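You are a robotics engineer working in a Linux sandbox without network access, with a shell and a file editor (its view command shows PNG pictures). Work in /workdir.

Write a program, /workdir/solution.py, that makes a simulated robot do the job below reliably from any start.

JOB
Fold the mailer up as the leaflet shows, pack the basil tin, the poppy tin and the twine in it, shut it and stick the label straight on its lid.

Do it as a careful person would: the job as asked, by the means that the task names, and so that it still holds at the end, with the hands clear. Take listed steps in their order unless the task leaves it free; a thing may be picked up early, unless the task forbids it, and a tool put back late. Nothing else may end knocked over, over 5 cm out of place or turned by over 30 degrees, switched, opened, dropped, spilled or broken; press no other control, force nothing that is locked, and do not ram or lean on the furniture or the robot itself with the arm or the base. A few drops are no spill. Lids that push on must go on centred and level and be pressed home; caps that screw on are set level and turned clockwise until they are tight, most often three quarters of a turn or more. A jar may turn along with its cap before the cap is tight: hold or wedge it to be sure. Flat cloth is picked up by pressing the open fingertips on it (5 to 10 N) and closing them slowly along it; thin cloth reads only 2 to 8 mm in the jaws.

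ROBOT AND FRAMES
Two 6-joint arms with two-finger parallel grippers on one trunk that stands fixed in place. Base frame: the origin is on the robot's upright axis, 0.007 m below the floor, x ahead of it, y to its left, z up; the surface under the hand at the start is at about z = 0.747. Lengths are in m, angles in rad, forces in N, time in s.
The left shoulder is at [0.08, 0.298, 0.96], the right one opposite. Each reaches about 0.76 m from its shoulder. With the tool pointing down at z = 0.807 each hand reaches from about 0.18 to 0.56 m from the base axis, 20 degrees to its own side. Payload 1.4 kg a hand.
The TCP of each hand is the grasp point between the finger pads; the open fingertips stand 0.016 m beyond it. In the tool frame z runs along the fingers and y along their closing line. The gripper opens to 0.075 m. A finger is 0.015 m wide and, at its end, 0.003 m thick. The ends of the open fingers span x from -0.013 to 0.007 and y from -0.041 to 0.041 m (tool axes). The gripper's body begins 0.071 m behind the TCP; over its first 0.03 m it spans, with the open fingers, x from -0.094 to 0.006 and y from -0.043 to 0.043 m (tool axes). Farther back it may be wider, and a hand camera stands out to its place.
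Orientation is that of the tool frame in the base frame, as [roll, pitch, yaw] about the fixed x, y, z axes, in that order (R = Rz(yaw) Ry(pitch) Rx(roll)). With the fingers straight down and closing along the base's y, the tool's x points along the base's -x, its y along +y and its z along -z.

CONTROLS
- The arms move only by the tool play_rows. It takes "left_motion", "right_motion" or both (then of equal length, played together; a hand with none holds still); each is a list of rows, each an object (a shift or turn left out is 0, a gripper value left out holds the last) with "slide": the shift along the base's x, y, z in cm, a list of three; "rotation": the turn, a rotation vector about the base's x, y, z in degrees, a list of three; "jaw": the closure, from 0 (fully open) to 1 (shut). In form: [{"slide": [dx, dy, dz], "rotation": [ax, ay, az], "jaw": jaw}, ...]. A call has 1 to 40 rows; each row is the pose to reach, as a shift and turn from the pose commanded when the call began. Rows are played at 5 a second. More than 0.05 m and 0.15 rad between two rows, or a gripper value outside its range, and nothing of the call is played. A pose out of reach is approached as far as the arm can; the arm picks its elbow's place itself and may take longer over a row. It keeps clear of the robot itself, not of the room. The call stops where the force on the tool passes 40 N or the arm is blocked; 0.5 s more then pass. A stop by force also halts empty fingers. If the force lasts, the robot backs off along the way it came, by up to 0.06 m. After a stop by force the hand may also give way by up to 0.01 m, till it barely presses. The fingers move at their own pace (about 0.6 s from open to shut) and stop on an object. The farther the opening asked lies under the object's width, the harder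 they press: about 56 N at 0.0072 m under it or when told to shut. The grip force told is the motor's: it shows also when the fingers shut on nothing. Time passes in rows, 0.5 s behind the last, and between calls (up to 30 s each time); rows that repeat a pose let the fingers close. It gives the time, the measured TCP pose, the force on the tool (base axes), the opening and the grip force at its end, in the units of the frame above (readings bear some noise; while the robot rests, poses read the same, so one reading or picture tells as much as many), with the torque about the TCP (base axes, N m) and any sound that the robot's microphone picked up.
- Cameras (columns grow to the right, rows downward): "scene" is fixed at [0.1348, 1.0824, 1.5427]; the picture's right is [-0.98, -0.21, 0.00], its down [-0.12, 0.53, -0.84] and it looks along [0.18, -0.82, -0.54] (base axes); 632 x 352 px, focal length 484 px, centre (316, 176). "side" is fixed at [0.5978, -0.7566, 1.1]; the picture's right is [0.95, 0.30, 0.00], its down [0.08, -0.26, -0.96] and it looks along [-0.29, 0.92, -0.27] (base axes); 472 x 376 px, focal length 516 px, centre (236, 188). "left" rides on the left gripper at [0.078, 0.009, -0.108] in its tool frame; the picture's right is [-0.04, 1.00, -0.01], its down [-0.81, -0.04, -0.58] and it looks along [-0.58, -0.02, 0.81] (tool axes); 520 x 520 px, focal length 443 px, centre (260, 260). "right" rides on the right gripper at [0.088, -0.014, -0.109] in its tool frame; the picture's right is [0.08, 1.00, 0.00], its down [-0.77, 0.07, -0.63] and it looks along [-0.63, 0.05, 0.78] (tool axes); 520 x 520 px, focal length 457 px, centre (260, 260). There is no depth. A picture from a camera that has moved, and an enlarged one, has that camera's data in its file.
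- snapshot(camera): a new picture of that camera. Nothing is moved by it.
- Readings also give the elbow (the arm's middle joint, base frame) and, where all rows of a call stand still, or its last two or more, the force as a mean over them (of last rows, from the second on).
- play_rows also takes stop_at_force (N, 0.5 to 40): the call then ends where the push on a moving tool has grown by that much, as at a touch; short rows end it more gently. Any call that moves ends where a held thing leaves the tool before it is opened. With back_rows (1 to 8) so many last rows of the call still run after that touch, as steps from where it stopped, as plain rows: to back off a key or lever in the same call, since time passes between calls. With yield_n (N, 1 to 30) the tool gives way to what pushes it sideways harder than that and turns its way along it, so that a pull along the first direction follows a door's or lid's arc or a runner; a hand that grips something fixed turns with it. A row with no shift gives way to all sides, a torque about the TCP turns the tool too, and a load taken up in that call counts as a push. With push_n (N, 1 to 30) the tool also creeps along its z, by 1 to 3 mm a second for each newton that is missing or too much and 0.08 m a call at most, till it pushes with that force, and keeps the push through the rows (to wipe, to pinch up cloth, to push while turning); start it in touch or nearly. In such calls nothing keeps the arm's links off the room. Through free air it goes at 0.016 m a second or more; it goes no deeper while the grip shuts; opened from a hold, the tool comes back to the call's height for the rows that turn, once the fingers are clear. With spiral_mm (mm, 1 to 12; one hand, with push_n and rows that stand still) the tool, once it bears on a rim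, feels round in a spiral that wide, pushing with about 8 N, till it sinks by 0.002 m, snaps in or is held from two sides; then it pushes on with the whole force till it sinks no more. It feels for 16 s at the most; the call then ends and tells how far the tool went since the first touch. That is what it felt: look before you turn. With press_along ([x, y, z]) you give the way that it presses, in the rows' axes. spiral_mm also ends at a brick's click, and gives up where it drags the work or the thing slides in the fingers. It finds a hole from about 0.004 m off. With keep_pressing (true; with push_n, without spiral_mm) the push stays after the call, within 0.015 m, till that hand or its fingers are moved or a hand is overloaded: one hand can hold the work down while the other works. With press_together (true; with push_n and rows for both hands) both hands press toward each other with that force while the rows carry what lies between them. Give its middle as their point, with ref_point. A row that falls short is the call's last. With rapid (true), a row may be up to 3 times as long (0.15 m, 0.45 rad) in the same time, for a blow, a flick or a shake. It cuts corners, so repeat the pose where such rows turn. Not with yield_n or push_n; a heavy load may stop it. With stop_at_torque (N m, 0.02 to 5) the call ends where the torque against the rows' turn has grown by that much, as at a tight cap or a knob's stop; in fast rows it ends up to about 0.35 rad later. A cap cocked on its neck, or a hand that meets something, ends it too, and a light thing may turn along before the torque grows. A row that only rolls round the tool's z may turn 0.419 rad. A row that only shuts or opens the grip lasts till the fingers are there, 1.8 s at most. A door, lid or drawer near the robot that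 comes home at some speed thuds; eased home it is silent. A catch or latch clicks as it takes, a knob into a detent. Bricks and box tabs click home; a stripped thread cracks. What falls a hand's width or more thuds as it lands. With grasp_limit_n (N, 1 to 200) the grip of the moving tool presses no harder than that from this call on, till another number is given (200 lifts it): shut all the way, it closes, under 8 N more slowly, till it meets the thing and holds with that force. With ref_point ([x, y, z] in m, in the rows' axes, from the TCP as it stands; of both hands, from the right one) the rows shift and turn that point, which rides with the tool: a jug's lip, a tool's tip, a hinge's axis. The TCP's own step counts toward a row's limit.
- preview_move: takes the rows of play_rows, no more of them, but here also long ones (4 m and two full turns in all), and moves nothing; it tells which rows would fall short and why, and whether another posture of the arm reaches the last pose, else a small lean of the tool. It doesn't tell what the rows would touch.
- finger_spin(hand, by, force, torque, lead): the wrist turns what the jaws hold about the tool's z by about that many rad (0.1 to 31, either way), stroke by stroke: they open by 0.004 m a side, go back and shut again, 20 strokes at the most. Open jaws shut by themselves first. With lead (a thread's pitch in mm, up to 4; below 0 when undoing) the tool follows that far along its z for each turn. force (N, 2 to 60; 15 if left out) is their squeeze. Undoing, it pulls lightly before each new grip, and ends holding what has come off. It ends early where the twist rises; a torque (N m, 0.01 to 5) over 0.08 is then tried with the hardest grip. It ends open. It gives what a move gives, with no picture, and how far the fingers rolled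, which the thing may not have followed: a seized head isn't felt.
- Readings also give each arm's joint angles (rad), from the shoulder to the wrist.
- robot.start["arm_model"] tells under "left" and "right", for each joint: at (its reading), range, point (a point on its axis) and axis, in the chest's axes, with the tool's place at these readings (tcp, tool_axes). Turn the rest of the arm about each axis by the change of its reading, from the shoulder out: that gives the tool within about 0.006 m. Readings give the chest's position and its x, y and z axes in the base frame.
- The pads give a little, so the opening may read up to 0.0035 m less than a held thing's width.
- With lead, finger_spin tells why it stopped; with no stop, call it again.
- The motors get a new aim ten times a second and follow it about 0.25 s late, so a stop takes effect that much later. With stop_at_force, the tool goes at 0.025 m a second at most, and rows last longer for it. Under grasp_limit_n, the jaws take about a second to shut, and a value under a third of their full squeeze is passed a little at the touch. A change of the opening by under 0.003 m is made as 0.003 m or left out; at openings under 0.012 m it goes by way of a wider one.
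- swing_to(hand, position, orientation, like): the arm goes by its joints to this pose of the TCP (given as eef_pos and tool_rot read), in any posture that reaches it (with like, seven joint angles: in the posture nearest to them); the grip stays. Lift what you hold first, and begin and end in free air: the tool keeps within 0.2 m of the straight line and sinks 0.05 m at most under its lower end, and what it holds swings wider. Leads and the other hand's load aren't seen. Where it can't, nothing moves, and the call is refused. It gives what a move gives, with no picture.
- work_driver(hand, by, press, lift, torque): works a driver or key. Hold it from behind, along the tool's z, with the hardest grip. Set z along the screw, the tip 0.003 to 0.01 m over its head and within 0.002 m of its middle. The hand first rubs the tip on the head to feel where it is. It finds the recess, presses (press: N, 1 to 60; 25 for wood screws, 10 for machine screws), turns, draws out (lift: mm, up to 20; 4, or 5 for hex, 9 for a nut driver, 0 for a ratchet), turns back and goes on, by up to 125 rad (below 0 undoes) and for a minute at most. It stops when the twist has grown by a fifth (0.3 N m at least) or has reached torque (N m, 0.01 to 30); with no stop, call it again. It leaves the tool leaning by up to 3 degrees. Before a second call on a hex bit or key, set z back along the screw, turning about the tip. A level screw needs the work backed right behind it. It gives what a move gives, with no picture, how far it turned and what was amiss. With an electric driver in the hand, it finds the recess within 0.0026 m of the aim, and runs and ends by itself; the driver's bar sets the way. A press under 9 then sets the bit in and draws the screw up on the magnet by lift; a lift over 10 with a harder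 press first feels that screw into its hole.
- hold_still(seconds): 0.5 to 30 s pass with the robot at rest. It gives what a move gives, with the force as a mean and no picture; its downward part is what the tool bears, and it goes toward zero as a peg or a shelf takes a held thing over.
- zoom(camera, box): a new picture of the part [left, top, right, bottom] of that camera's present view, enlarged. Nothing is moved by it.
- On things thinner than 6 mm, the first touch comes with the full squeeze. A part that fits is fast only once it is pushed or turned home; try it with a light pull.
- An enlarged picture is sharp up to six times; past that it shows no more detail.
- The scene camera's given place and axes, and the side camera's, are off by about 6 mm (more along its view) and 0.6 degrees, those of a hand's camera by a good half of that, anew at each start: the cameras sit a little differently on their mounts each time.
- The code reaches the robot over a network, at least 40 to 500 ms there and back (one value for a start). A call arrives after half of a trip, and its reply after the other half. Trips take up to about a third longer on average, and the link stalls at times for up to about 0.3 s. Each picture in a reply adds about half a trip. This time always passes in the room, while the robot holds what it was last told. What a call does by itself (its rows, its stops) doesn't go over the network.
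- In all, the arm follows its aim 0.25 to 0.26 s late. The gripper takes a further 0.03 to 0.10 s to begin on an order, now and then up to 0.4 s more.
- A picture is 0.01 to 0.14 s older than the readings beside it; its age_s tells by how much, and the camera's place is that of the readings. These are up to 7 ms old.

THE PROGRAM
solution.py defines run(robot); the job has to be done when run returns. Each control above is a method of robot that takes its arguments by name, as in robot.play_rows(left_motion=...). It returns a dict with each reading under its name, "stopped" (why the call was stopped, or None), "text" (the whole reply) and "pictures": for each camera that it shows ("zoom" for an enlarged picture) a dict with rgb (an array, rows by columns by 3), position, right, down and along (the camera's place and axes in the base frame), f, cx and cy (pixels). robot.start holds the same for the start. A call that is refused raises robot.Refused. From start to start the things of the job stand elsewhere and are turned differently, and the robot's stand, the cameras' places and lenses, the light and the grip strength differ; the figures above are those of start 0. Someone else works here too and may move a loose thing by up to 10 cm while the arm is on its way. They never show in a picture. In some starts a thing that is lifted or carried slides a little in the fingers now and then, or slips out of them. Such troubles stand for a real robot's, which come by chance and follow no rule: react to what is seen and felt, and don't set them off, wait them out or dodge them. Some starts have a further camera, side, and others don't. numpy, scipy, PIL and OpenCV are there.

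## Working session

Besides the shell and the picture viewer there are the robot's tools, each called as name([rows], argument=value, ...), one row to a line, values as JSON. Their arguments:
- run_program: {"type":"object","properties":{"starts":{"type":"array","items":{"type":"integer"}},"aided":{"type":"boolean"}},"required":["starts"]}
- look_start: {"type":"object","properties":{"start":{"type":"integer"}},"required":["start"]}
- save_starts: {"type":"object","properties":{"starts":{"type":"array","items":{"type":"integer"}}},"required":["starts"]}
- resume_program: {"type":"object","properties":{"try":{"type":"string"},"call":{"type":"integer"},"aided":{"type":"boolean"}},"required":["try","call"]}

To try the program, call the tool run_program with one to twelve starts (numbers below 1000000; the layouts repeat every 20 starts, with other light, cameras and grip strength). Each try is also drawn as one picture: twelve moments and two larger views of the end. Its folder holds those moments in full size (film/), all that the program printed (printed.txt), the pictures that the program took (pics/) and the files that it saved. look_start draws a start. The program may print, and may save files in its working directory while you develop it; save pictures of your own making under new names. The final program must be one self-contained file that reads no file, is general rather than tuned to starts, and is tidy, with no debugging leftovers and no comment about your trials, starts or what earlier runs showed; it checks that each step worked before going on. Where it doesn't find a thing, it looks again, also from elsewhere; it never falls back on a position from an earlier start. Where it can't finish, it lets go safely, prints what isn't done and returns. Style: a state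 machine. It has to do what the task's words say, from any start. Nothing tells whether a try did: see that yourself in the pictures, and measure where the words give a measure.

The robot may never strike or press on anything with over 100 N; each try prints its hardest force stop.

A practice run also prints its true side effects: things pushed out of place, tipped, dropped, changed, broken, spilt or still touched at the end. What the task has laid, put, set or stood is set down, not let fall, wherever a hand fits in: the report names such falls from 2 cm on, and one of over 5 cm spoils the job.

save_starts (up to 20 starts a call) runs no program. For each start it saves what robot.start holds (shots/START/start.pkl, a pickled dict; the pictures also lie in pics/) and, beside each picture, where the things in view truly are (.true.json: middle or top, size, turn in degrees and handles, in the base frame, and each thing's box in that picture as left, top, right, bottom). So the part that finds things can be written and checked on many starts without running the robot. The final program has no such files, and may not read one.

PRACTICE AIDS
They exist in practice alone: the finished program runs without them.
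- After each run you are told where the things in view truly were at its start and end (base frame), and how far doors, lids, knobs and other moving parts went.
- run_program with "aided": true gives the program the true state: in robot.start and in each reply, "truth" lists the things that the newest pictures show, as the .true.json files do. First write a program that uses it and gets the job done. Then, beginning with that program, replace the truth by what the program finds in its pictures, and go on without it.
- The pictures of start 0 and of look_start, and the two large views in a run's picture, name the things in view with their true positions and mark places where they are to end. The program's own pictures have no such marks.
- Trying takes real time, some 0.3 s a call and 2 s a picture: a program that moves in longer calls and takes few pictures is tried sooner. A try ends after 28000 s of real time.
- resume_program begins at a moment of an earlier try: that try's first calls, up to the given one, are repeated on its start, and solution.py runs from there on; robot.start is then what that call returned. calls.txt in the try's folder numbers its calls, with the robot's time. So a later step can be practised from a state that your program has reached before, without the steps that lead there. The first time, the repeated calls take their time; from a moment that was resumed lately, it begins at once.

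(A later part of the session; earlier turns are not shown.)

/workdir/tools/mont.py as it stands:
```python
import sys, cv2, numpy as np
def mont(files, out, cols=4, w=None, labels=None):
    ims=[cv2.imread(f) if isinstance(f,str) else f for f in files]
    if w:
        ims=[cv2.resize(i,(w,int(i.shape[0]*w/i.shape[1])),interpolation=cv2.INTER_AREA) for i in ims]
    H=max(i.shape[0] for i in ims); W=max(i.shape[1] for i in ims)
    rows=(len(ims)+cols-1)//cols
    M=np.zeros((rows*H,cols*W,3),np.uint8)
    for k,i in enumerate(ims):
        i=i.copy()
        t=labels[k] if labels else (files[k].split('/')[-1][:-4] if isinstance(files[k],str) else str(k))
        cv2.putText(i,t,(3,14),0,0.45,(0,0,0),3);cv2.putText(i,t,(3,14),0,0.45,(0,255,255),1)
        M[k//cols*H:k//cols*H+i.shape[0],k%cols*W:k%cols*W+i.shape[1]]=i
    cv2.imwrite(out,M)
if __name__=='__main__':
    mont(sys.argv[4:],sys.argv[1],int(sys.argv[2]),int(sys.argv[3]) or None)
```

```bash
cd /workdir; python3 tools/mont.py v/a.png 4 400 $(for s in 312 313 314 315 316 317 318 319 328 329 334 336; do ls runs/108_start$s/pics/*_left.png | sort -V | tail -1; done); ls runs/108_start316/pics | grep png | tr '\n' ' '; wc -l runs/108_start316/calls.txt; sed -n 268,292p src/g_fold.py
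```

```text
000_left.png 000_right.png 000_scene.png 000_side.png 001_scene.png 004_scene.png 005_zoom.png 010_right.png 014_right.png 018_right.png 022_right.png 026_right.png 031_left.png 035_left.png 039_left.png 043_left.png 047_left.png 051_left.png 055_left.png 058_left.png 062_left.png 066_left.png 070_left.png 074_left.png 078_left.png 099_left.png 103_left.png 123_left.png 126_left.png 156_left.png 157_right.png 158_left.png 159_right.png 170_left.png 171_right.png 175_left.png 179_left.png 182_left.png 185_left.png 189_left.png 192_left.png 195_left.png 200_right.png 203_right.png 207_right.png 210_right.png 213_right.png 217_right.png 220_right.png 224_left.png 225_right.png 245_left.png 246_right.png 267_left.png 268_right.png 278_left.png 279_right.png 308_left.png 309_right.png 319_left.png 320_right.png 329_left.png 330_right.png 355_left.png 356_right.png 366_left.png 367_right.png 396_left.png 397_right.png 406_left.png 407_right.png 408_left.png 409_right.png 419_left.png 420_right.png 448_left.png 449_right.png 459_left.png 460_right.png 465_left.png 466_right.png 486_left.png 487_right.png 492_left.png 493_right.png 497_left.png 498_right.png 508_left.png 509_right.png 528_left.png 529_right.png 534_left.png 535_right.png 539_left.png 540_right.png 549_left.png 550_right.png 551_left.png 552_right.png 562_left.png 563_right.png 572_left.png 573_right.png 583_left.png 584_right.png 603_left.png 604_right.png 608_left.png 609_right.png 619_left.png 620_right.png 640_left.png 641_right.png 646_left.png 647_right.png 651_left.png 652_right.png 660_left.png 661_right.png 681_left.png 682_right.png 687_left.png 688_right.png 692_left.png 693_right.png 702_left.png 703_right.png 731_left.png 732_right.png 736_left.png 737_right.png 747_left.png 748_right.png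 767_left.png 768_right.png 774_left.png 775_right.png 779_left.png 780_right.png 789_left.png 790_right.png 810_left.png 811_right.png 816_left.png 817_right.png 821_left.png 822_right.png 831_left.png 832_right.png 852_left.png 853_right.png 858_left.png 859_right.png 863_left.png 864_right.png 873_left.png 874_right.png 894_left.png 895_right.png 900_left.png 901_right.png 839 runs/108_start316/calls.txt

    def lid_grip(self, arm, degrees, lift=0, following=1.0):
        turn = rot(Y, following * (90 - degrees))
        return self.site(arm)(swung("back", degrees, LID_POINT + lift * X), [turn @ way for way in LID_FORK])

    def take_lid(self, arm):
        """Takes the lid by its top and stands it upright, so as to hold the mailer by it."""
        rest = self.folds["back"] + 0.6 * self.folds["lid"]
        astride = rest + max(0, self.folds["flap"]) / 9
        self.travel(arm, (self.lid_grip(arm, astride, 84, 0)[0], 70))
        self.move({arm: [self.lid_grip(arm, astride, 0, 0.3)[0]]}, 100)
        self.settle(arm, tolerance=2.5, tries=1)
        self.move({arm: [24.0, self.lid_grip(arm, rest / 2 + 45, 0, 0.6), 0.0, 0.0, self.lid_grip(arm, 90), -4 * Z]},
                  grasp_limit_n=40)
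        self.folds.update(back=90, lid=0)
        self.trace('lid gap %.1f' % arm.gap)
        if arm.gap < 1.2:
            raise Trouble("the fingers missed the lid")

    def slide(self, arm, station):
        """Takes the mailer to a station by its lid, and looks where it has got to."""
        for _ in range(3):
            if not self.lies_at(station, 10):
                self.travel(self.other(arm), self.rest(self.other(arm)))
                self.move({arm: [0 * Z, station @ inv(self.mailer) @ arm.goal, -4 * Z]}, 50)
```

View /workdir/v/a.png

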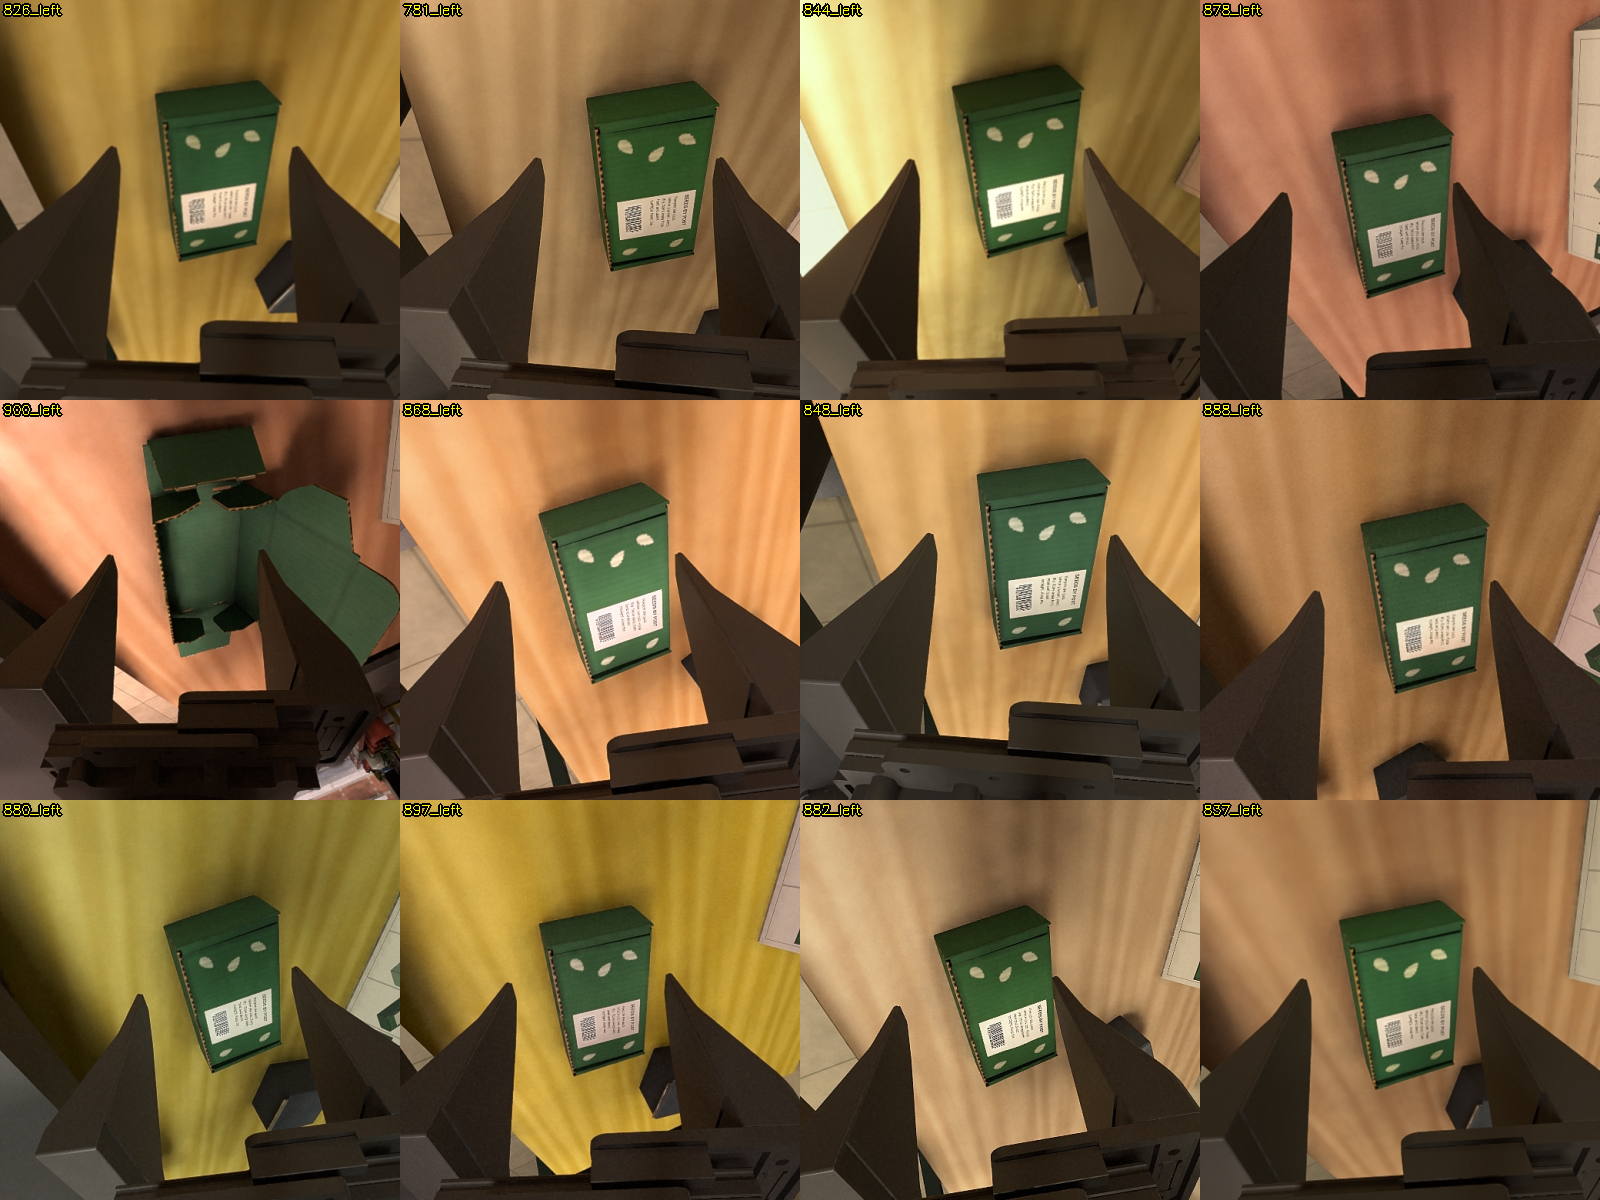

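View /workdir/runs/108_start316/film.png

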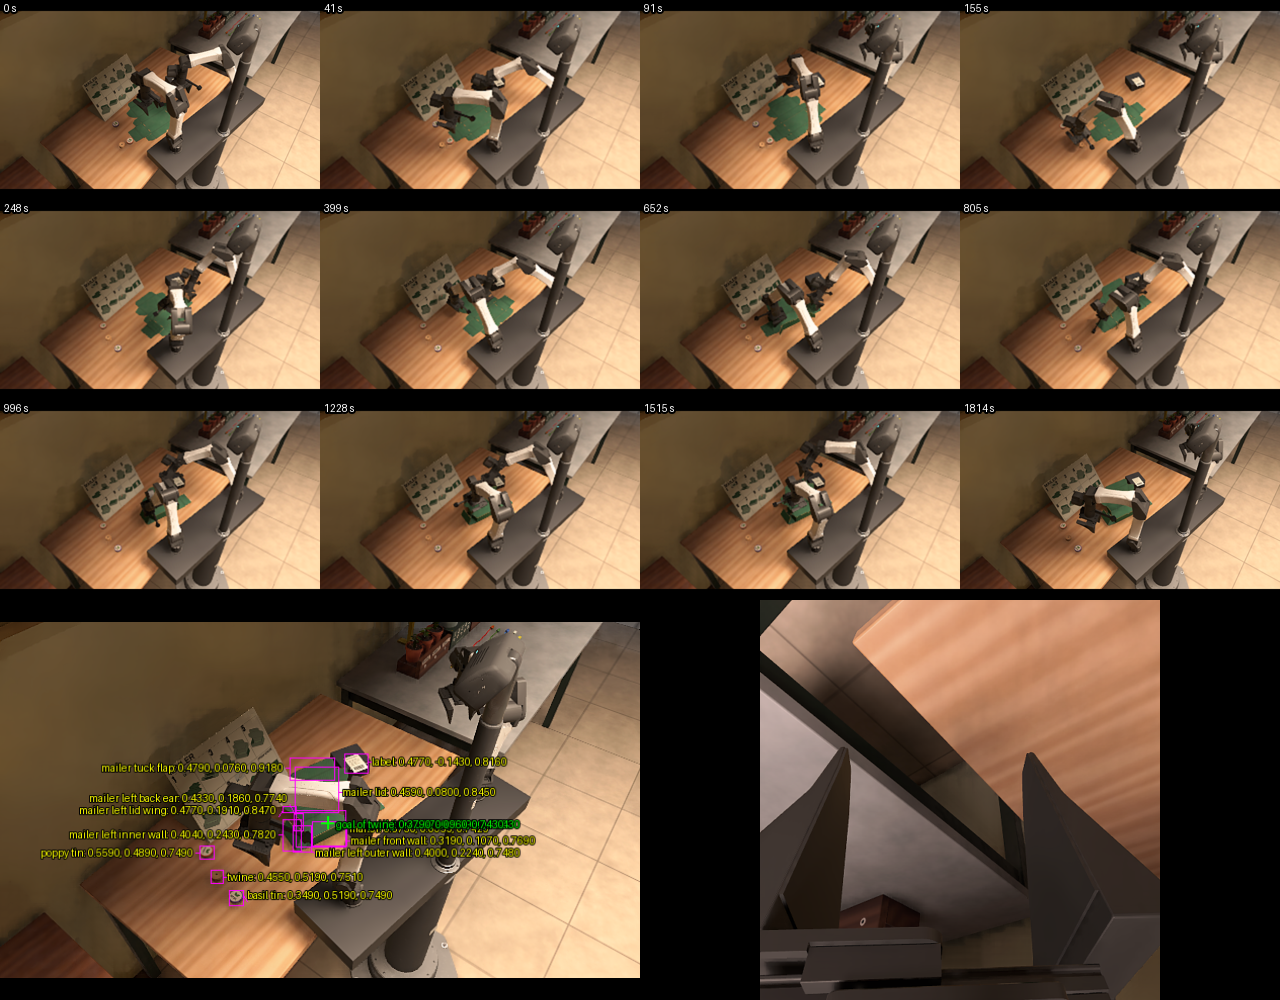

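```bash
cd /workdir; P=runs/108_start316/pics; python3 tools/mont.py v/a.png 4 400 $P/448_left.png $P/459_left.png $P/465_left.png $P/486_left.png $P/492_left.png $P/497_left.png $P/508_left.png $P/528_left.png $P/534_left.png $P/549_left.png $P/572_left.png $P/603_left.png; sed -n 425,470p runs/108_start316/calls.txt | cut -c1-200
```

```text
425 907.0 s play_rows
426 908.5 s play_rows
427 910.5 s play_rows
428 913.2 s play_rows
429 916.0 s play_rows
430 919.3 s play_rows
431 923.0 s play_rows
432 924.4 s hold_still
433 924.5 s snapshot
434 924.8 s snapshot
435 931.4 s play_rows
436 932.2 s play_rows
437 935.3 s play_rows
438 936.7 s hold_still
439 936.9 s snapshot
440 937.1 s snapshot
441 938.7 s play_rows
442 939.6 s play_rows
443 941.0 s hold_still
444 941.1 s snapshot
445 941.4 s snapshot
446 946.5 s play_rows
447 948.2 s play_rows
448 949.3 s play_rows
449 952.7 s play_rows
450 959.5 s play_rows
451 961.1 s play_rows
452 968.2 s play_rows
453 969.6 s hold_still
454 969.8 s snapshot
455 970.0 s snapshot
456 972.1 s play_rows
457 978.1 s play_rows
458 979.8 s play_rows
459 981.3 s play_rows
460 982.3 s play_rows
461 984.0 s play_rows
462 986.3 s play_rows
463 988.3 s play_rows
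464 989.8 s play_rows
465 991.7 s play_rows
466 992.6 s swing_to
467 993.5 s swing_to
468 996.4 s play_rows
469 999.1 s play_rows
470 1002.6 s play_rows
```

View /workdir/v/a.png

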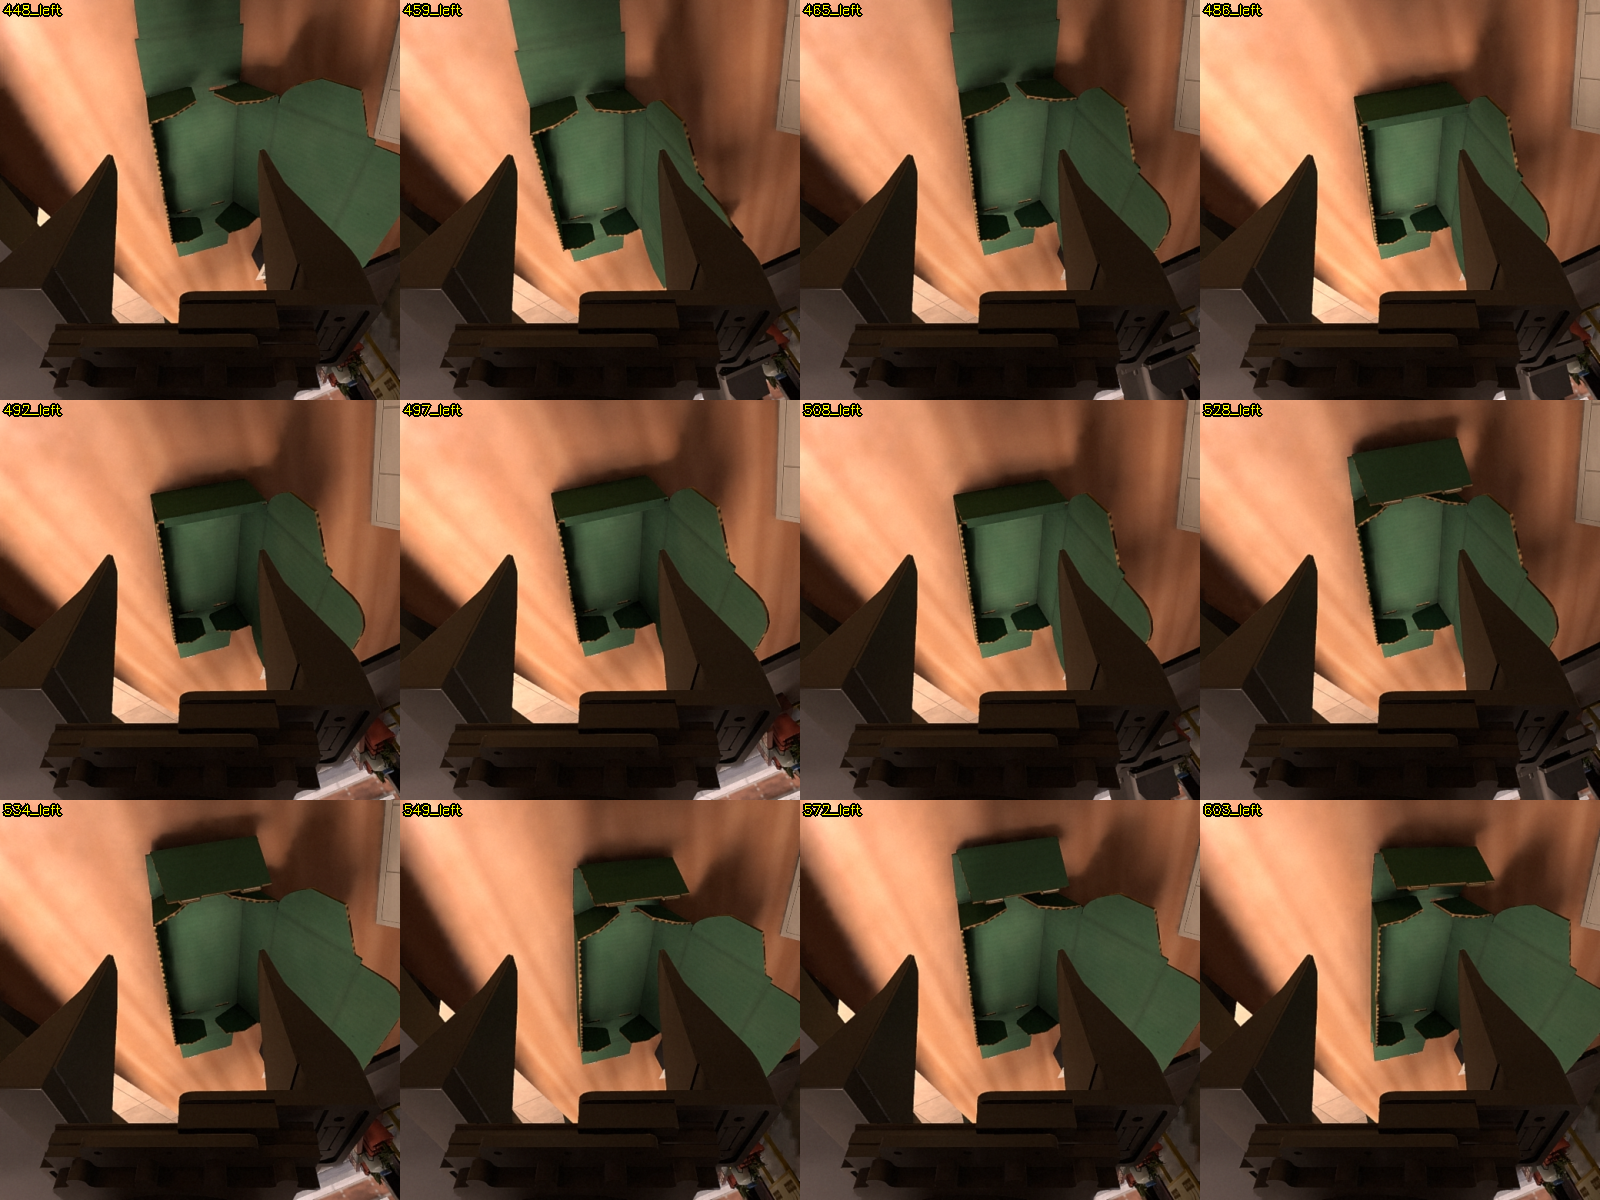

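```bash
cd /workdir; cat src/f_job.py; ls tools exp; cat runs/108_start316/pics/486_left.json
```

```text
# ---------------------------------------------------------- finding things

# Views of the blank: fingertip place, lean ahead and inward, camera bearing, gap.
CALIBRATION_VIEWS = [((30, 80, 170), 10, 0, 0, OPEN), ((40, 90, 130), 0, 0, 0, 0), ((30, 130, 80), 0, 45, 70, 0),
                     ((60, 130, 70), 10, 35, -40, OPEN), ((0, 120, 70), 0, 0, -60, 0), ((-40, 110, 60), 0, 0, 90, 0),
                     ((-40, 40, 70), 25, 20, 40, 0), ((130, 100, 80), 35, 10, 20, 0), ((150, 90, 90), 0, 15, 120, 0),
                     ((40, 110, 80), -25, 35, 120, 0)]
GOODS = "basil tin", "poppy tin", "twine"
# Points of the table whose views together cover what the left and the right hand can reach.
GOODS_SEARCH = [(480, 280), (320, 300), (640, 330), (470, 480), (600, 120), (230, 300), (400, 40), (280, 480),
                (620, 520), (260, 130), (230, 390), (230, 210), (700, 180), (400, 400), (600, -20)]
FEEDER_SEARCH = [(480, -290), (400, -420), (640, -420), (640, -180), (340, -200)]
# How the sides and the lid stand where they have not stayed shut.
SPRUNG_OPEN = [{side + " outer": 52, side + " top": 30, side + " inner": 74} for side in ("left", "right")]
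SPRUNG_OPEN.append({"lid": 48, "flap": 60})


class Seeing(Workplace):
    def clear_view(self):
        """Takes the hands to where they hide least of the table from the scene camera."""
        table = np.array(list(product(range(220, 620, 30), range(-260, 320, 30), [742])))

        def waiting(arm):
            places = [hinge(arm.chain.base, Z, arm.sign * degrees) @ self.rest(arm)[0] for degrees in (0, 45, -70)]
            return min(places, key=lambda T: self.scene_view.hidden(table, arm.balls(arm.joints_for(T), OPEN)).sum())

        self.move({arm: [self.rest(arm), waiting(arm)] for arm in self.arms}, 200)

    def find_mailer(self):
        self.clear_view()
        self.mailer, score = find_blank(self.overview(), 742.0)
        picture = self.overview(apply(self.mailer, 1.15 * BLANK_RIM[0]))
        picture.card_green = self.card_green["scene"] = card_green_at(picture, self.mailer)
        sight = sight_blank(picture, inv(self.mailer) @ picture.pose, 30, 0.03)
        if not sight or sight[3] < 0.3:
            self.mailer = None
            raise Trouble("the mailer is not to be seen")
        (points, pixels, normals), share = sight[2:]

        def level(v):
            return self.mailer @ pose(v[:3], rotvec(v[3] * Z))

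        def misfit(v):
            return np.sum((picture.project(apply(level(v), points), picture.told @ nudge(v[4:])) - pixels) * normals, 1)

        spread = np.r_[50, 50, 15, 0.2, [4] * 3, [0.007] * 3]
        v, _ = gauss_newton(misfit, np.zeros(10), spread, 3, 100)
        v, _ = gauss_newton(misfit, v, spread, 3)
        self.mailer, self.scene_error = level(v), nudge(v[4:])
        self.trace(f'scene {score:.2f} {share:.2f} {len(points)}')

    def calibrate(self, arm, views):
        """Learns the errors of an arm's readings from pictures of the flat blank."""
        out = []
        for point, ahead, inward, side, gap in views:
            waypoint = self.site(arm)(point, lean(ahead, inward, bearing(side)), gap)
            if self.ease(arm, [waypoint], self.gauge(arm)) < 8:
                out += ['-']
                continue
            picture = self.look_from(arm, waypoint)
            if not arm.sights:
                picture.card_green = self.card_green[arm.side] = card_green_at(picture, self.mailer)
            if len(arm.fingers) < 4:
                arm.fingers.append(finger_edges(picture, arm.mount @ nudge(arm.errors[arm.MOUNT]), arm.gap))
            sight = sight_blank(picture, inv(self.mailer) @ picture.pose)
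            if sight and sight[3] > 0.5:
                points, pixels, normals = sight[2]
                arm.add_sight((apply(self.mailer, points), pixels, normals), self.mailer @ sight[0])
                arm.calibrate()
            out += ['%.1f' % apart(self.mailer @ sight[0] @ inv(arm.mount @ nudge(arm.errors[arm.MOUNT])), arm.tip)[0] if sight and sight[3] > 0.5 else 'x']
        self.trace(arm.side[0] + ' cal ' + ' '.join(out))

    def find_things(self, attempt):
        self.find_mailer()
        self.travel(self.left, self.rest(self.left))
        self.calibrate(self.right, CALIBRATION_VIEWS[:2])
        self.find_feeder()
        self.calibrate(self.right, CALIBRATION_VIEWS[2:8])
        self.travel(self.right, self.rest(self.right))
        self.calibrate(self.left, CALIBRATION_VIEWS[:8])
        self.find_goods()

    def unsettled(self):
        """The folds that were worked on since they were last measured, and so may have come out any way."""
        return [name for name in PANELS if self.folds[name] != self.measured[name]]

    def measure(self, pictures, loose=()):
        """Fits the mailer's place and folds to the pictures, and gives the share of its edges that were found."""
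        self.utmost.update({name: max(self.utmost[name], self.folds[name]) for name in self.unsettled()})
        ranges = {name: np.arange(-48 if "front ear" in name else 0, self.utmost[name] + 12, 4)
                  for name in loose if name not in ("floor", *self.fixed)}
        guesses = [self.folds] + [self.measured] * (self.measured != self.folds)
        guesses += [{**self.folds, **sprung} for sprung in SPRUNG_OPEN if set(sprung) <= set(loose)]
        guesses = [{**guess, "floor": tipped} for guess in guesses
                   for tipped in [0] + [guess["back"] - 4] * bool(15 < guess["back"] < 42)]
        views = [CardView(picture, self.arms) for picture in pictures]
        mailer, folds, share = fit_shape(views, self.mailer, guesses, ranges, self.fixed)
        self.fitted(pictures, mailer, folds, share, loose)
        if share > 0.4:
            self.mailer, self.measured = mailer, dict(folds)
            self.folds.update(folds)
        return share

    def survey(self, *doubtful, height=190):
        """Measures the mailer, if need be more than once; hands that hold nothing go where they see it well."""
        share, loose = 1, {*self.unsettled(), *doubtful}
        outlooks = {arm: self.site(arm)((-60, 160, height), lean(17, 4, Y), OPEN) for arm in self.arms}
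        for _ in range(4):
            expected, doubting = self.mailer, share < 0.55
            for arm in sorted(self.arms, key=lambda arm: -self.ease(arm, [outlooks[arm]], self.gauge(arm))):
                if not arm.push.any() and not arm.carrying:
                    self.travel(arm, outlooks[arm])
            pictures = [self.look(arm) for arm in self.arms]
            if doubting:
                around = card_points(self.mailer, self.folds)[:, None] + np.outer((-100, 100), X + Y)
                pictures, loose = pictures + [self.overview(around)], PANELS
            share = self.measure(pictures, [name for name in PANELS if name in loose])
            if share > (0.4 if doubting else 0.55) and apart(expected, self.mailer)[0] < 25:
                return
        raise Trouble("the mailer can't be made out")

    def label_in(self, picture, guess=None):
        """The pose of the label on its feeder, or None."""
        if guess is None:
            guess = find_label(TopView(picture, self.arms, self.table + 75, 3.0))
        label = None if guess is None else fit_label(picture, self.arms, guess, vec(12, 12, 4, 0.02, 0.02, 0.1))
        return None if label is None else pose(label[:3, 3], rot(Z, yaw_of(label)))

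    def goods_in(self, picture):
        view = TopView(picture, self.arms, self.table + 20, 1.0)
        return {name: Good(*drum) for name, drum in {**find_tins(view), **find_twine(view)}.items()}

    def find_feeder(self):
        """Looks for the label where it was last seen, then all over the right of the table."""
        places = [] if self.feeder is None else [(self.feeder[:3, 3], 240)]
        places += [(vec(x, y, self.table + 75), 360) for x, y in FEEDER_SEARCH]
        for place, distance in places:
            label = self.label_in(self.view(self.right, place, distance))
            if label is not None:
                self.feeder = label
                return
        raise Trouble("the label is not to be seen")

    def find_goods(self, names=GOODS):
        """Looks into the mailer if it is folded up, then all over the left of the table."""
        places = [(apply(self.mailer, (-5, y, 20)), 240) for y in (-45, 45) if self.fixed]
        places += [(vec(x, y, self.table), 420 if x > 250 else 280) for x, y in GOODS_SEARCH]
        for place, distance in places:
            self.goods.update(self.goods_in(self.view(self.left, place, distance)))
            if all(name in self.goods for name in names):
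                return
        raise Trouble("not to be seen: " + ", ".join(name for name in names if name not in self.goods))


exp:
body.py
dev.py
e40.py
pinch.py
push.py
refold.py

tools:
att.py
caldata.py
calfit.py
camerr.py
cover.py
cover2.py
cover3.py
dry.py
ed.py
final.py
gtest.py
head.txt
htest.py
lay.py
layouts.py
lens.py
lidm.py
load.py
logs.py
mont.py
mtest.py
plot.py
probe.py
reg.sh
stations.py
util.py
{"position": [0.3616, 0.3564, 1.0546], "right": [0.9098, -0.2616, 0.3223], "down": [-0.4141, -0.6251, 0.6617], "along": [0.0283, -0.7354, -0.677], "f": 385.6, "cx": 260.0, "cy": 260.0, "age_s": 0.033}
```

```bash
cd /workdir; cat src/cc_shape.py
```

```text
# ------------------------------------------------ the folded mailer in view

OUTLINES = [np.c_[panel[3], np.zeros(len(panel[3]))] for panel in PANELS.values()]
RIM_POINTS, RIM_NORMALS, RIM_PANELS, RIM_CUT = panel_rims(5.0)
BLANK_CORNER = vec(-112, -222)
PANEL_MAP = sum((number + 1) * within(panel[3], np.indices((380, 445)).transpose(1, 2, 0) + BLANK_CORNER + 0.43)
                for number, panel in enumerate(PANELS.values())) - 1


def panel_at(points):
    """The numbers of the panels in which points of the flat blank lie, or -1."""
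    return PANEL_MAP[tuple(np.clip(points[:, :2] - BLANK_CORNER, 0, vec(*PANEL_MAP.shape) - 1).astype(int).T)]


def panel_frames(mailer, folds):
    return mailer @ np.array(list(panel_poses(folds).values()))


def carry(frames, points, weight=1):
    """Each point, or with no weight each direction, by its own frame."""
    return np.einsum("nij,nj->ni", frames[:, :3, :3], points) + weight * frames[:, :3, 3]


def fill(mask, pixels):
    cv2.fillPoly(mask, [np.round(8 * np.clip(pixels, -4000, 4000)).astype(np.int32)], 1, shift=3)


def disc(radius):
    return cv2.getStructuringElement(cv2.MORPH_ELLIPSE, (2 * radius + 1,) * 2)


def arm_mask(picture, arms):
    """Where the arms may show in a picture."""
    mask = np.zeros(picture.rgb.shape[:2], np.uint8)
    for arm in arms:
        middles, radii = arm.balls(arm.q, arm.gap, laden=False)
        pixels, depths = picture.project(middles), apply(inv(picture.pose), middles)[:, 2]
        across = apply(inv(arm.tip), middles)[:, 1]
        for finger in (radii == 0) & (depths > 20) & (across > 0), (radii == 0) & (depths > 20) & (across < 0):
            if finger.sum() > 2:
                fill(mask, cv2.convexHull(pixels[finger].astype(np.float32))[:, 0])
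        for k in np.flatnonzero((radii > 0) & (depths > radii + 15) & picture.holds(pixels, -300)):
            cv2.circle(mask, pixels[k].astype(int).tolist(), int(1.15 * picture.f * radii[k] / depths[k]), 1, -1)
    return cv2.dilate(mask, disc(6))


class CardView:
    """What a picture shows of the card: its green faces, and its brown cut edges as thin lines across them."""

    def __init__(self, picture, arms):
        self.picture, self.eye, self.free = picture, picture.pose[:3, 3], 1 - arm_mask(picture, arms).astype(np.float32)
        rgb = picture.smooth(0.9)
        green = (greenness(rgb) - picture.card_green + 0.19).astype(np.float32)
        green = np.maximum(green, 0.4 - rgb[..., 0] / 25)
        self.green = np.clip(green, -0.25, 0.4)
        # Faces in the shade are lit by the table, which turns them olive.
        olive = greenness(rgb[..., ::-1])
        olive = np.clip(olive - np.average(olive, weights=(green > 0.1) + 1e-6), 0, 0.3) * (rgb[..., 0] < 70)
        self.faces = np.clip((green + olive / 2) / 0.1, -self.free, 1).astype(np.float32)
        lines = cv2.morphologyEx(self.green, cv2.MORPH_BLACKHAT, disc(5))
        self.lines = (np.clip(cv2.GaussianBlur(lines, (0, 0), 1.2) / 0.2, 0, 1) - 0.3) * self.free

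    def near_faces(self, frames):
        """For each panel, the way from its middle plane to the face that the camera sees."""
        return CARD / 2 * np.sign(np.sum((self.eye - frames[:, :3, 3]) * frames[:, :3, 2], 1, keepdims=True)) * Z

    def silhouette(self, frames):
        mask = np.zeros(self.green.shape, np.uint8)
        for frame, outline, face in zip(frames, OUTLINES, self.near_faces(frames)):
            fill(mask, self.picture.project(apply(frame, outline + face)))
        return mask

    def in_sight(self, frames, points):
        local = (np.vstack([self.eye, points]) - frames[:, None, :3, 3]) @ frames[:, :3, :3]
        eye, local = local[:, :1], local[:, 1:]
        panel, index = np.nonzero(local[..., 2] * np.sign(eye[..., 2]) < -1)
        a, b = eye[panel, 0], local[panel, index]
        behind = panel_at(a + (b - a) * a[:, 2:] / (a - b)[:, 2:]) == panel
        return np.bincount(index[behind], minlength=len(points)) == 0

    def rims(self, frames, points):
        """The rims' pixels, outward normals and lengths, how wide their cut faces show, and which are in view."""
        own, normals = frames[RIM_PANELS], RIM_NORMALS
        places = carry(own, points)
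        pixels = self.picture.project(places)
        along, out, thick = (self.picture.project(places + carry(own, way, 0)) - pixels
                             for way in (np.cross(Z, normals), normals, CARD * Z + 0 * normals))
        across = unit(along[:, ::-1] * (-1, 1) + 1e-9)
        across *= np.where(np.sum(across * out, 1, keepdims=True) < 0, -1, 1)
        facing = RIM_CUT & (np.sum((self.eye - places) * carry(own, normals, 0), 1) > 0)
        seen = self.picture.holds(pixels, 4) & self.in_sight(frames, places)
        return pixels, across, 5 * np.linalg.norm(along, axis=1), facing * np.abs(np.sum(thick * across, 1)), seen

    def score(self, frames):
        """How many pixels bear a shape out, less those that speak against it."""
        pixels, _, lengths, widths, seen = self.rims(frames, RIM_POINTS)
        lines = np.sum(sample(self.lines, pixels[None])[0] * lengths * np.minimum(widths, 3) * seen)
        return self.faces.sum(where=self.silhouette(frames).view(bool)) + 2 * lines

    def matches(self, frames, reach):
        """Rim points at which the green should end, with the pixels where it does; and how many were looked for."""
        faces = self.near_faces(frames)[RIM_PANELS]
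        pixels, across, lengths, widths, seen = self.rims(frames, RIM_POINTS + faces)
        outermost = sample(self.silhouette(frames), (pixels + 4 * across)[None])[0] == 0
        wanted = seen & (outermost | (widths > 2)) & (sample(self.free, pixels[None])[0] == 1) & (lengths > 2)
        # A face that is seen edge-on mirrors the table, so it is the green behind its cut edge that counts.
        rays = unit(carry(frames[RIM_PANELS], RIM_POINTS) - self.eye)
        edge_on, beside = (np.abs(np.sum(rays * frames[panels, :3, 2], 1)) < 0.17
                           for panels in (RIM_PANELS, panel_at(RIM_POINTS + 3 * RIM_NORMALS)))
        wanted &= RIM_CUT | ~(edge_on | beside)
        side = np.where(edge_on & ~outermost, -1, 1)[:, None]
        points, across = RIM_POINTS + side * faces, side * across
        pixels = self.picture.project(carry(frames[RIM_PANELS], points))
        steps = np.arange(-reach, reach + 1.0)
        probes = pixels[:, None] + steps[:, None] * across[:, None]
        drop = -np.gradient(sample(self.green, probes), axis=1) * sample(self.free, probes)
        best = np.argmax(np.sqrt(drop.clip(0)) * (1 - 0.6 * (steps / reach) ** 2), axis=1)
        found = pixels + across * (peak_offsets(drop, best) - reach)[:, None]
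        keep = wanted & (drop[np.arange(len(best)), best] > 0.035)
        weights = np.where(RIM_CUT[keep], 1, 0.5)[:, None]
        return RIM_PANELS[keep], points[keep], found[keep], across[keep] * weights, wanted.sum()


def refine_shape(views, mailer, folds, leeway, reaches):
    """Fits the mailer's place and folds to the edges near where they are expected; each camera may be a little off."""
    def shape(v):
        return mailer @ pose((*v[:2], 0), rot(Z, v[2])), dict(zip(folds, np.add(list(folds.values()), v[3:20])))

    def misfit(v):
        frames = panel_frames(*shape(v))
        gaps = [np.sum((view.picture.project(carry(frames[panels], points) + shift) - found) * across, 1)
                for view, (panels, points, found, across, _), shift in zip(views, matches, v[20:].reshape(-1, 3))]
        return np.concatenate(gaps) / (1.5 + reach / 3)

    spread = np.r_[30, 30, 10, [leeway[name] for name in folds], [1.2] * 3 * len(views)]
    x = 0 * spread
    for reach in reaches:
        frames = panel_frames(*shape(x))
        matches = [view.matches(pose(shift) @ frames, reach) for view, shift in zip(views, x[20:].reshape(-1, 3))]
        x, _ = gauss_newton(misfit, x, spread, 2, 0.6)
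    shifts = [pose(shift) for shift in x[20:].reshape(-1, 3)]
    return *shape(x), shifts, np.sum(np.abs(misfit(x)) < 0.8) / max(60, sum(match[-1] for match in matches))


def fit_shape(views, mailer, guesses, ranges, fixed):
    """The place and folds that agree best with the views, and the share of the edges that were found.

    Each guess gives all folds; those that have a range of angles are searched for over it."""
    def score(mailer, folds, shifts=(np.eye(4),) * len(views)):
        frames = panel_frames(mailer, folds)
        return sum(view.score(shift @ frames) for view, shift in zip(views, shifts))

    def placed(mailer, folds):
        for step in 16, 8, 4:
            moves = [pose(s * step * way) for s, way in product((1, -1), (X, Y))]
            moves += [pose(R=rot(Z, s * step / 2.5)) for s in (1, -1)]
            for _ in range(15):
                before = mailer
                mailer = max([mailer] + [mailer @ move for move in moves], key=lambda T: score(T, folds))
                if mailer is before:
                    break
        return mailer, folds

    def fitted(mailer, folds):
        leeway = {name: 0.05 if name in fixed else 8 if name in ranges else 2.5 for name in PANELS}
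        leeway["floor"] = 8 if folds["floor"] > 5 else 0.05
        mailer, folds, shifts, _ = refine_shape(views, mailer, folds, leeway, (12, 6))
        for name, angles in list(ranges.items()) * (1 + (len(ranges) > 1)):
            options = [{**folds, name: degrees} for degrees in (folds[name], *angles)]
            folds = max(options,
                        key=lambda new: score(mailer, new, shifts) - min(200, 5 * abs(new[name] - folds[name])))
        return refine_shape(views, mailer, folds, leeway, (10, 7, 5))

    fits = []
    for shape in sorted((placed(mailer, guess) for guess in guesses), key=lambda shape: -score(*shape))[:3]:
        fits.append(fitted(*shape))
        if fits[-1][3] > 0.93:
            break
    mailer, folds, _, share = max(fits, key=lambda fit: score(*fit[:3]))
    return mailer, folds, share
```

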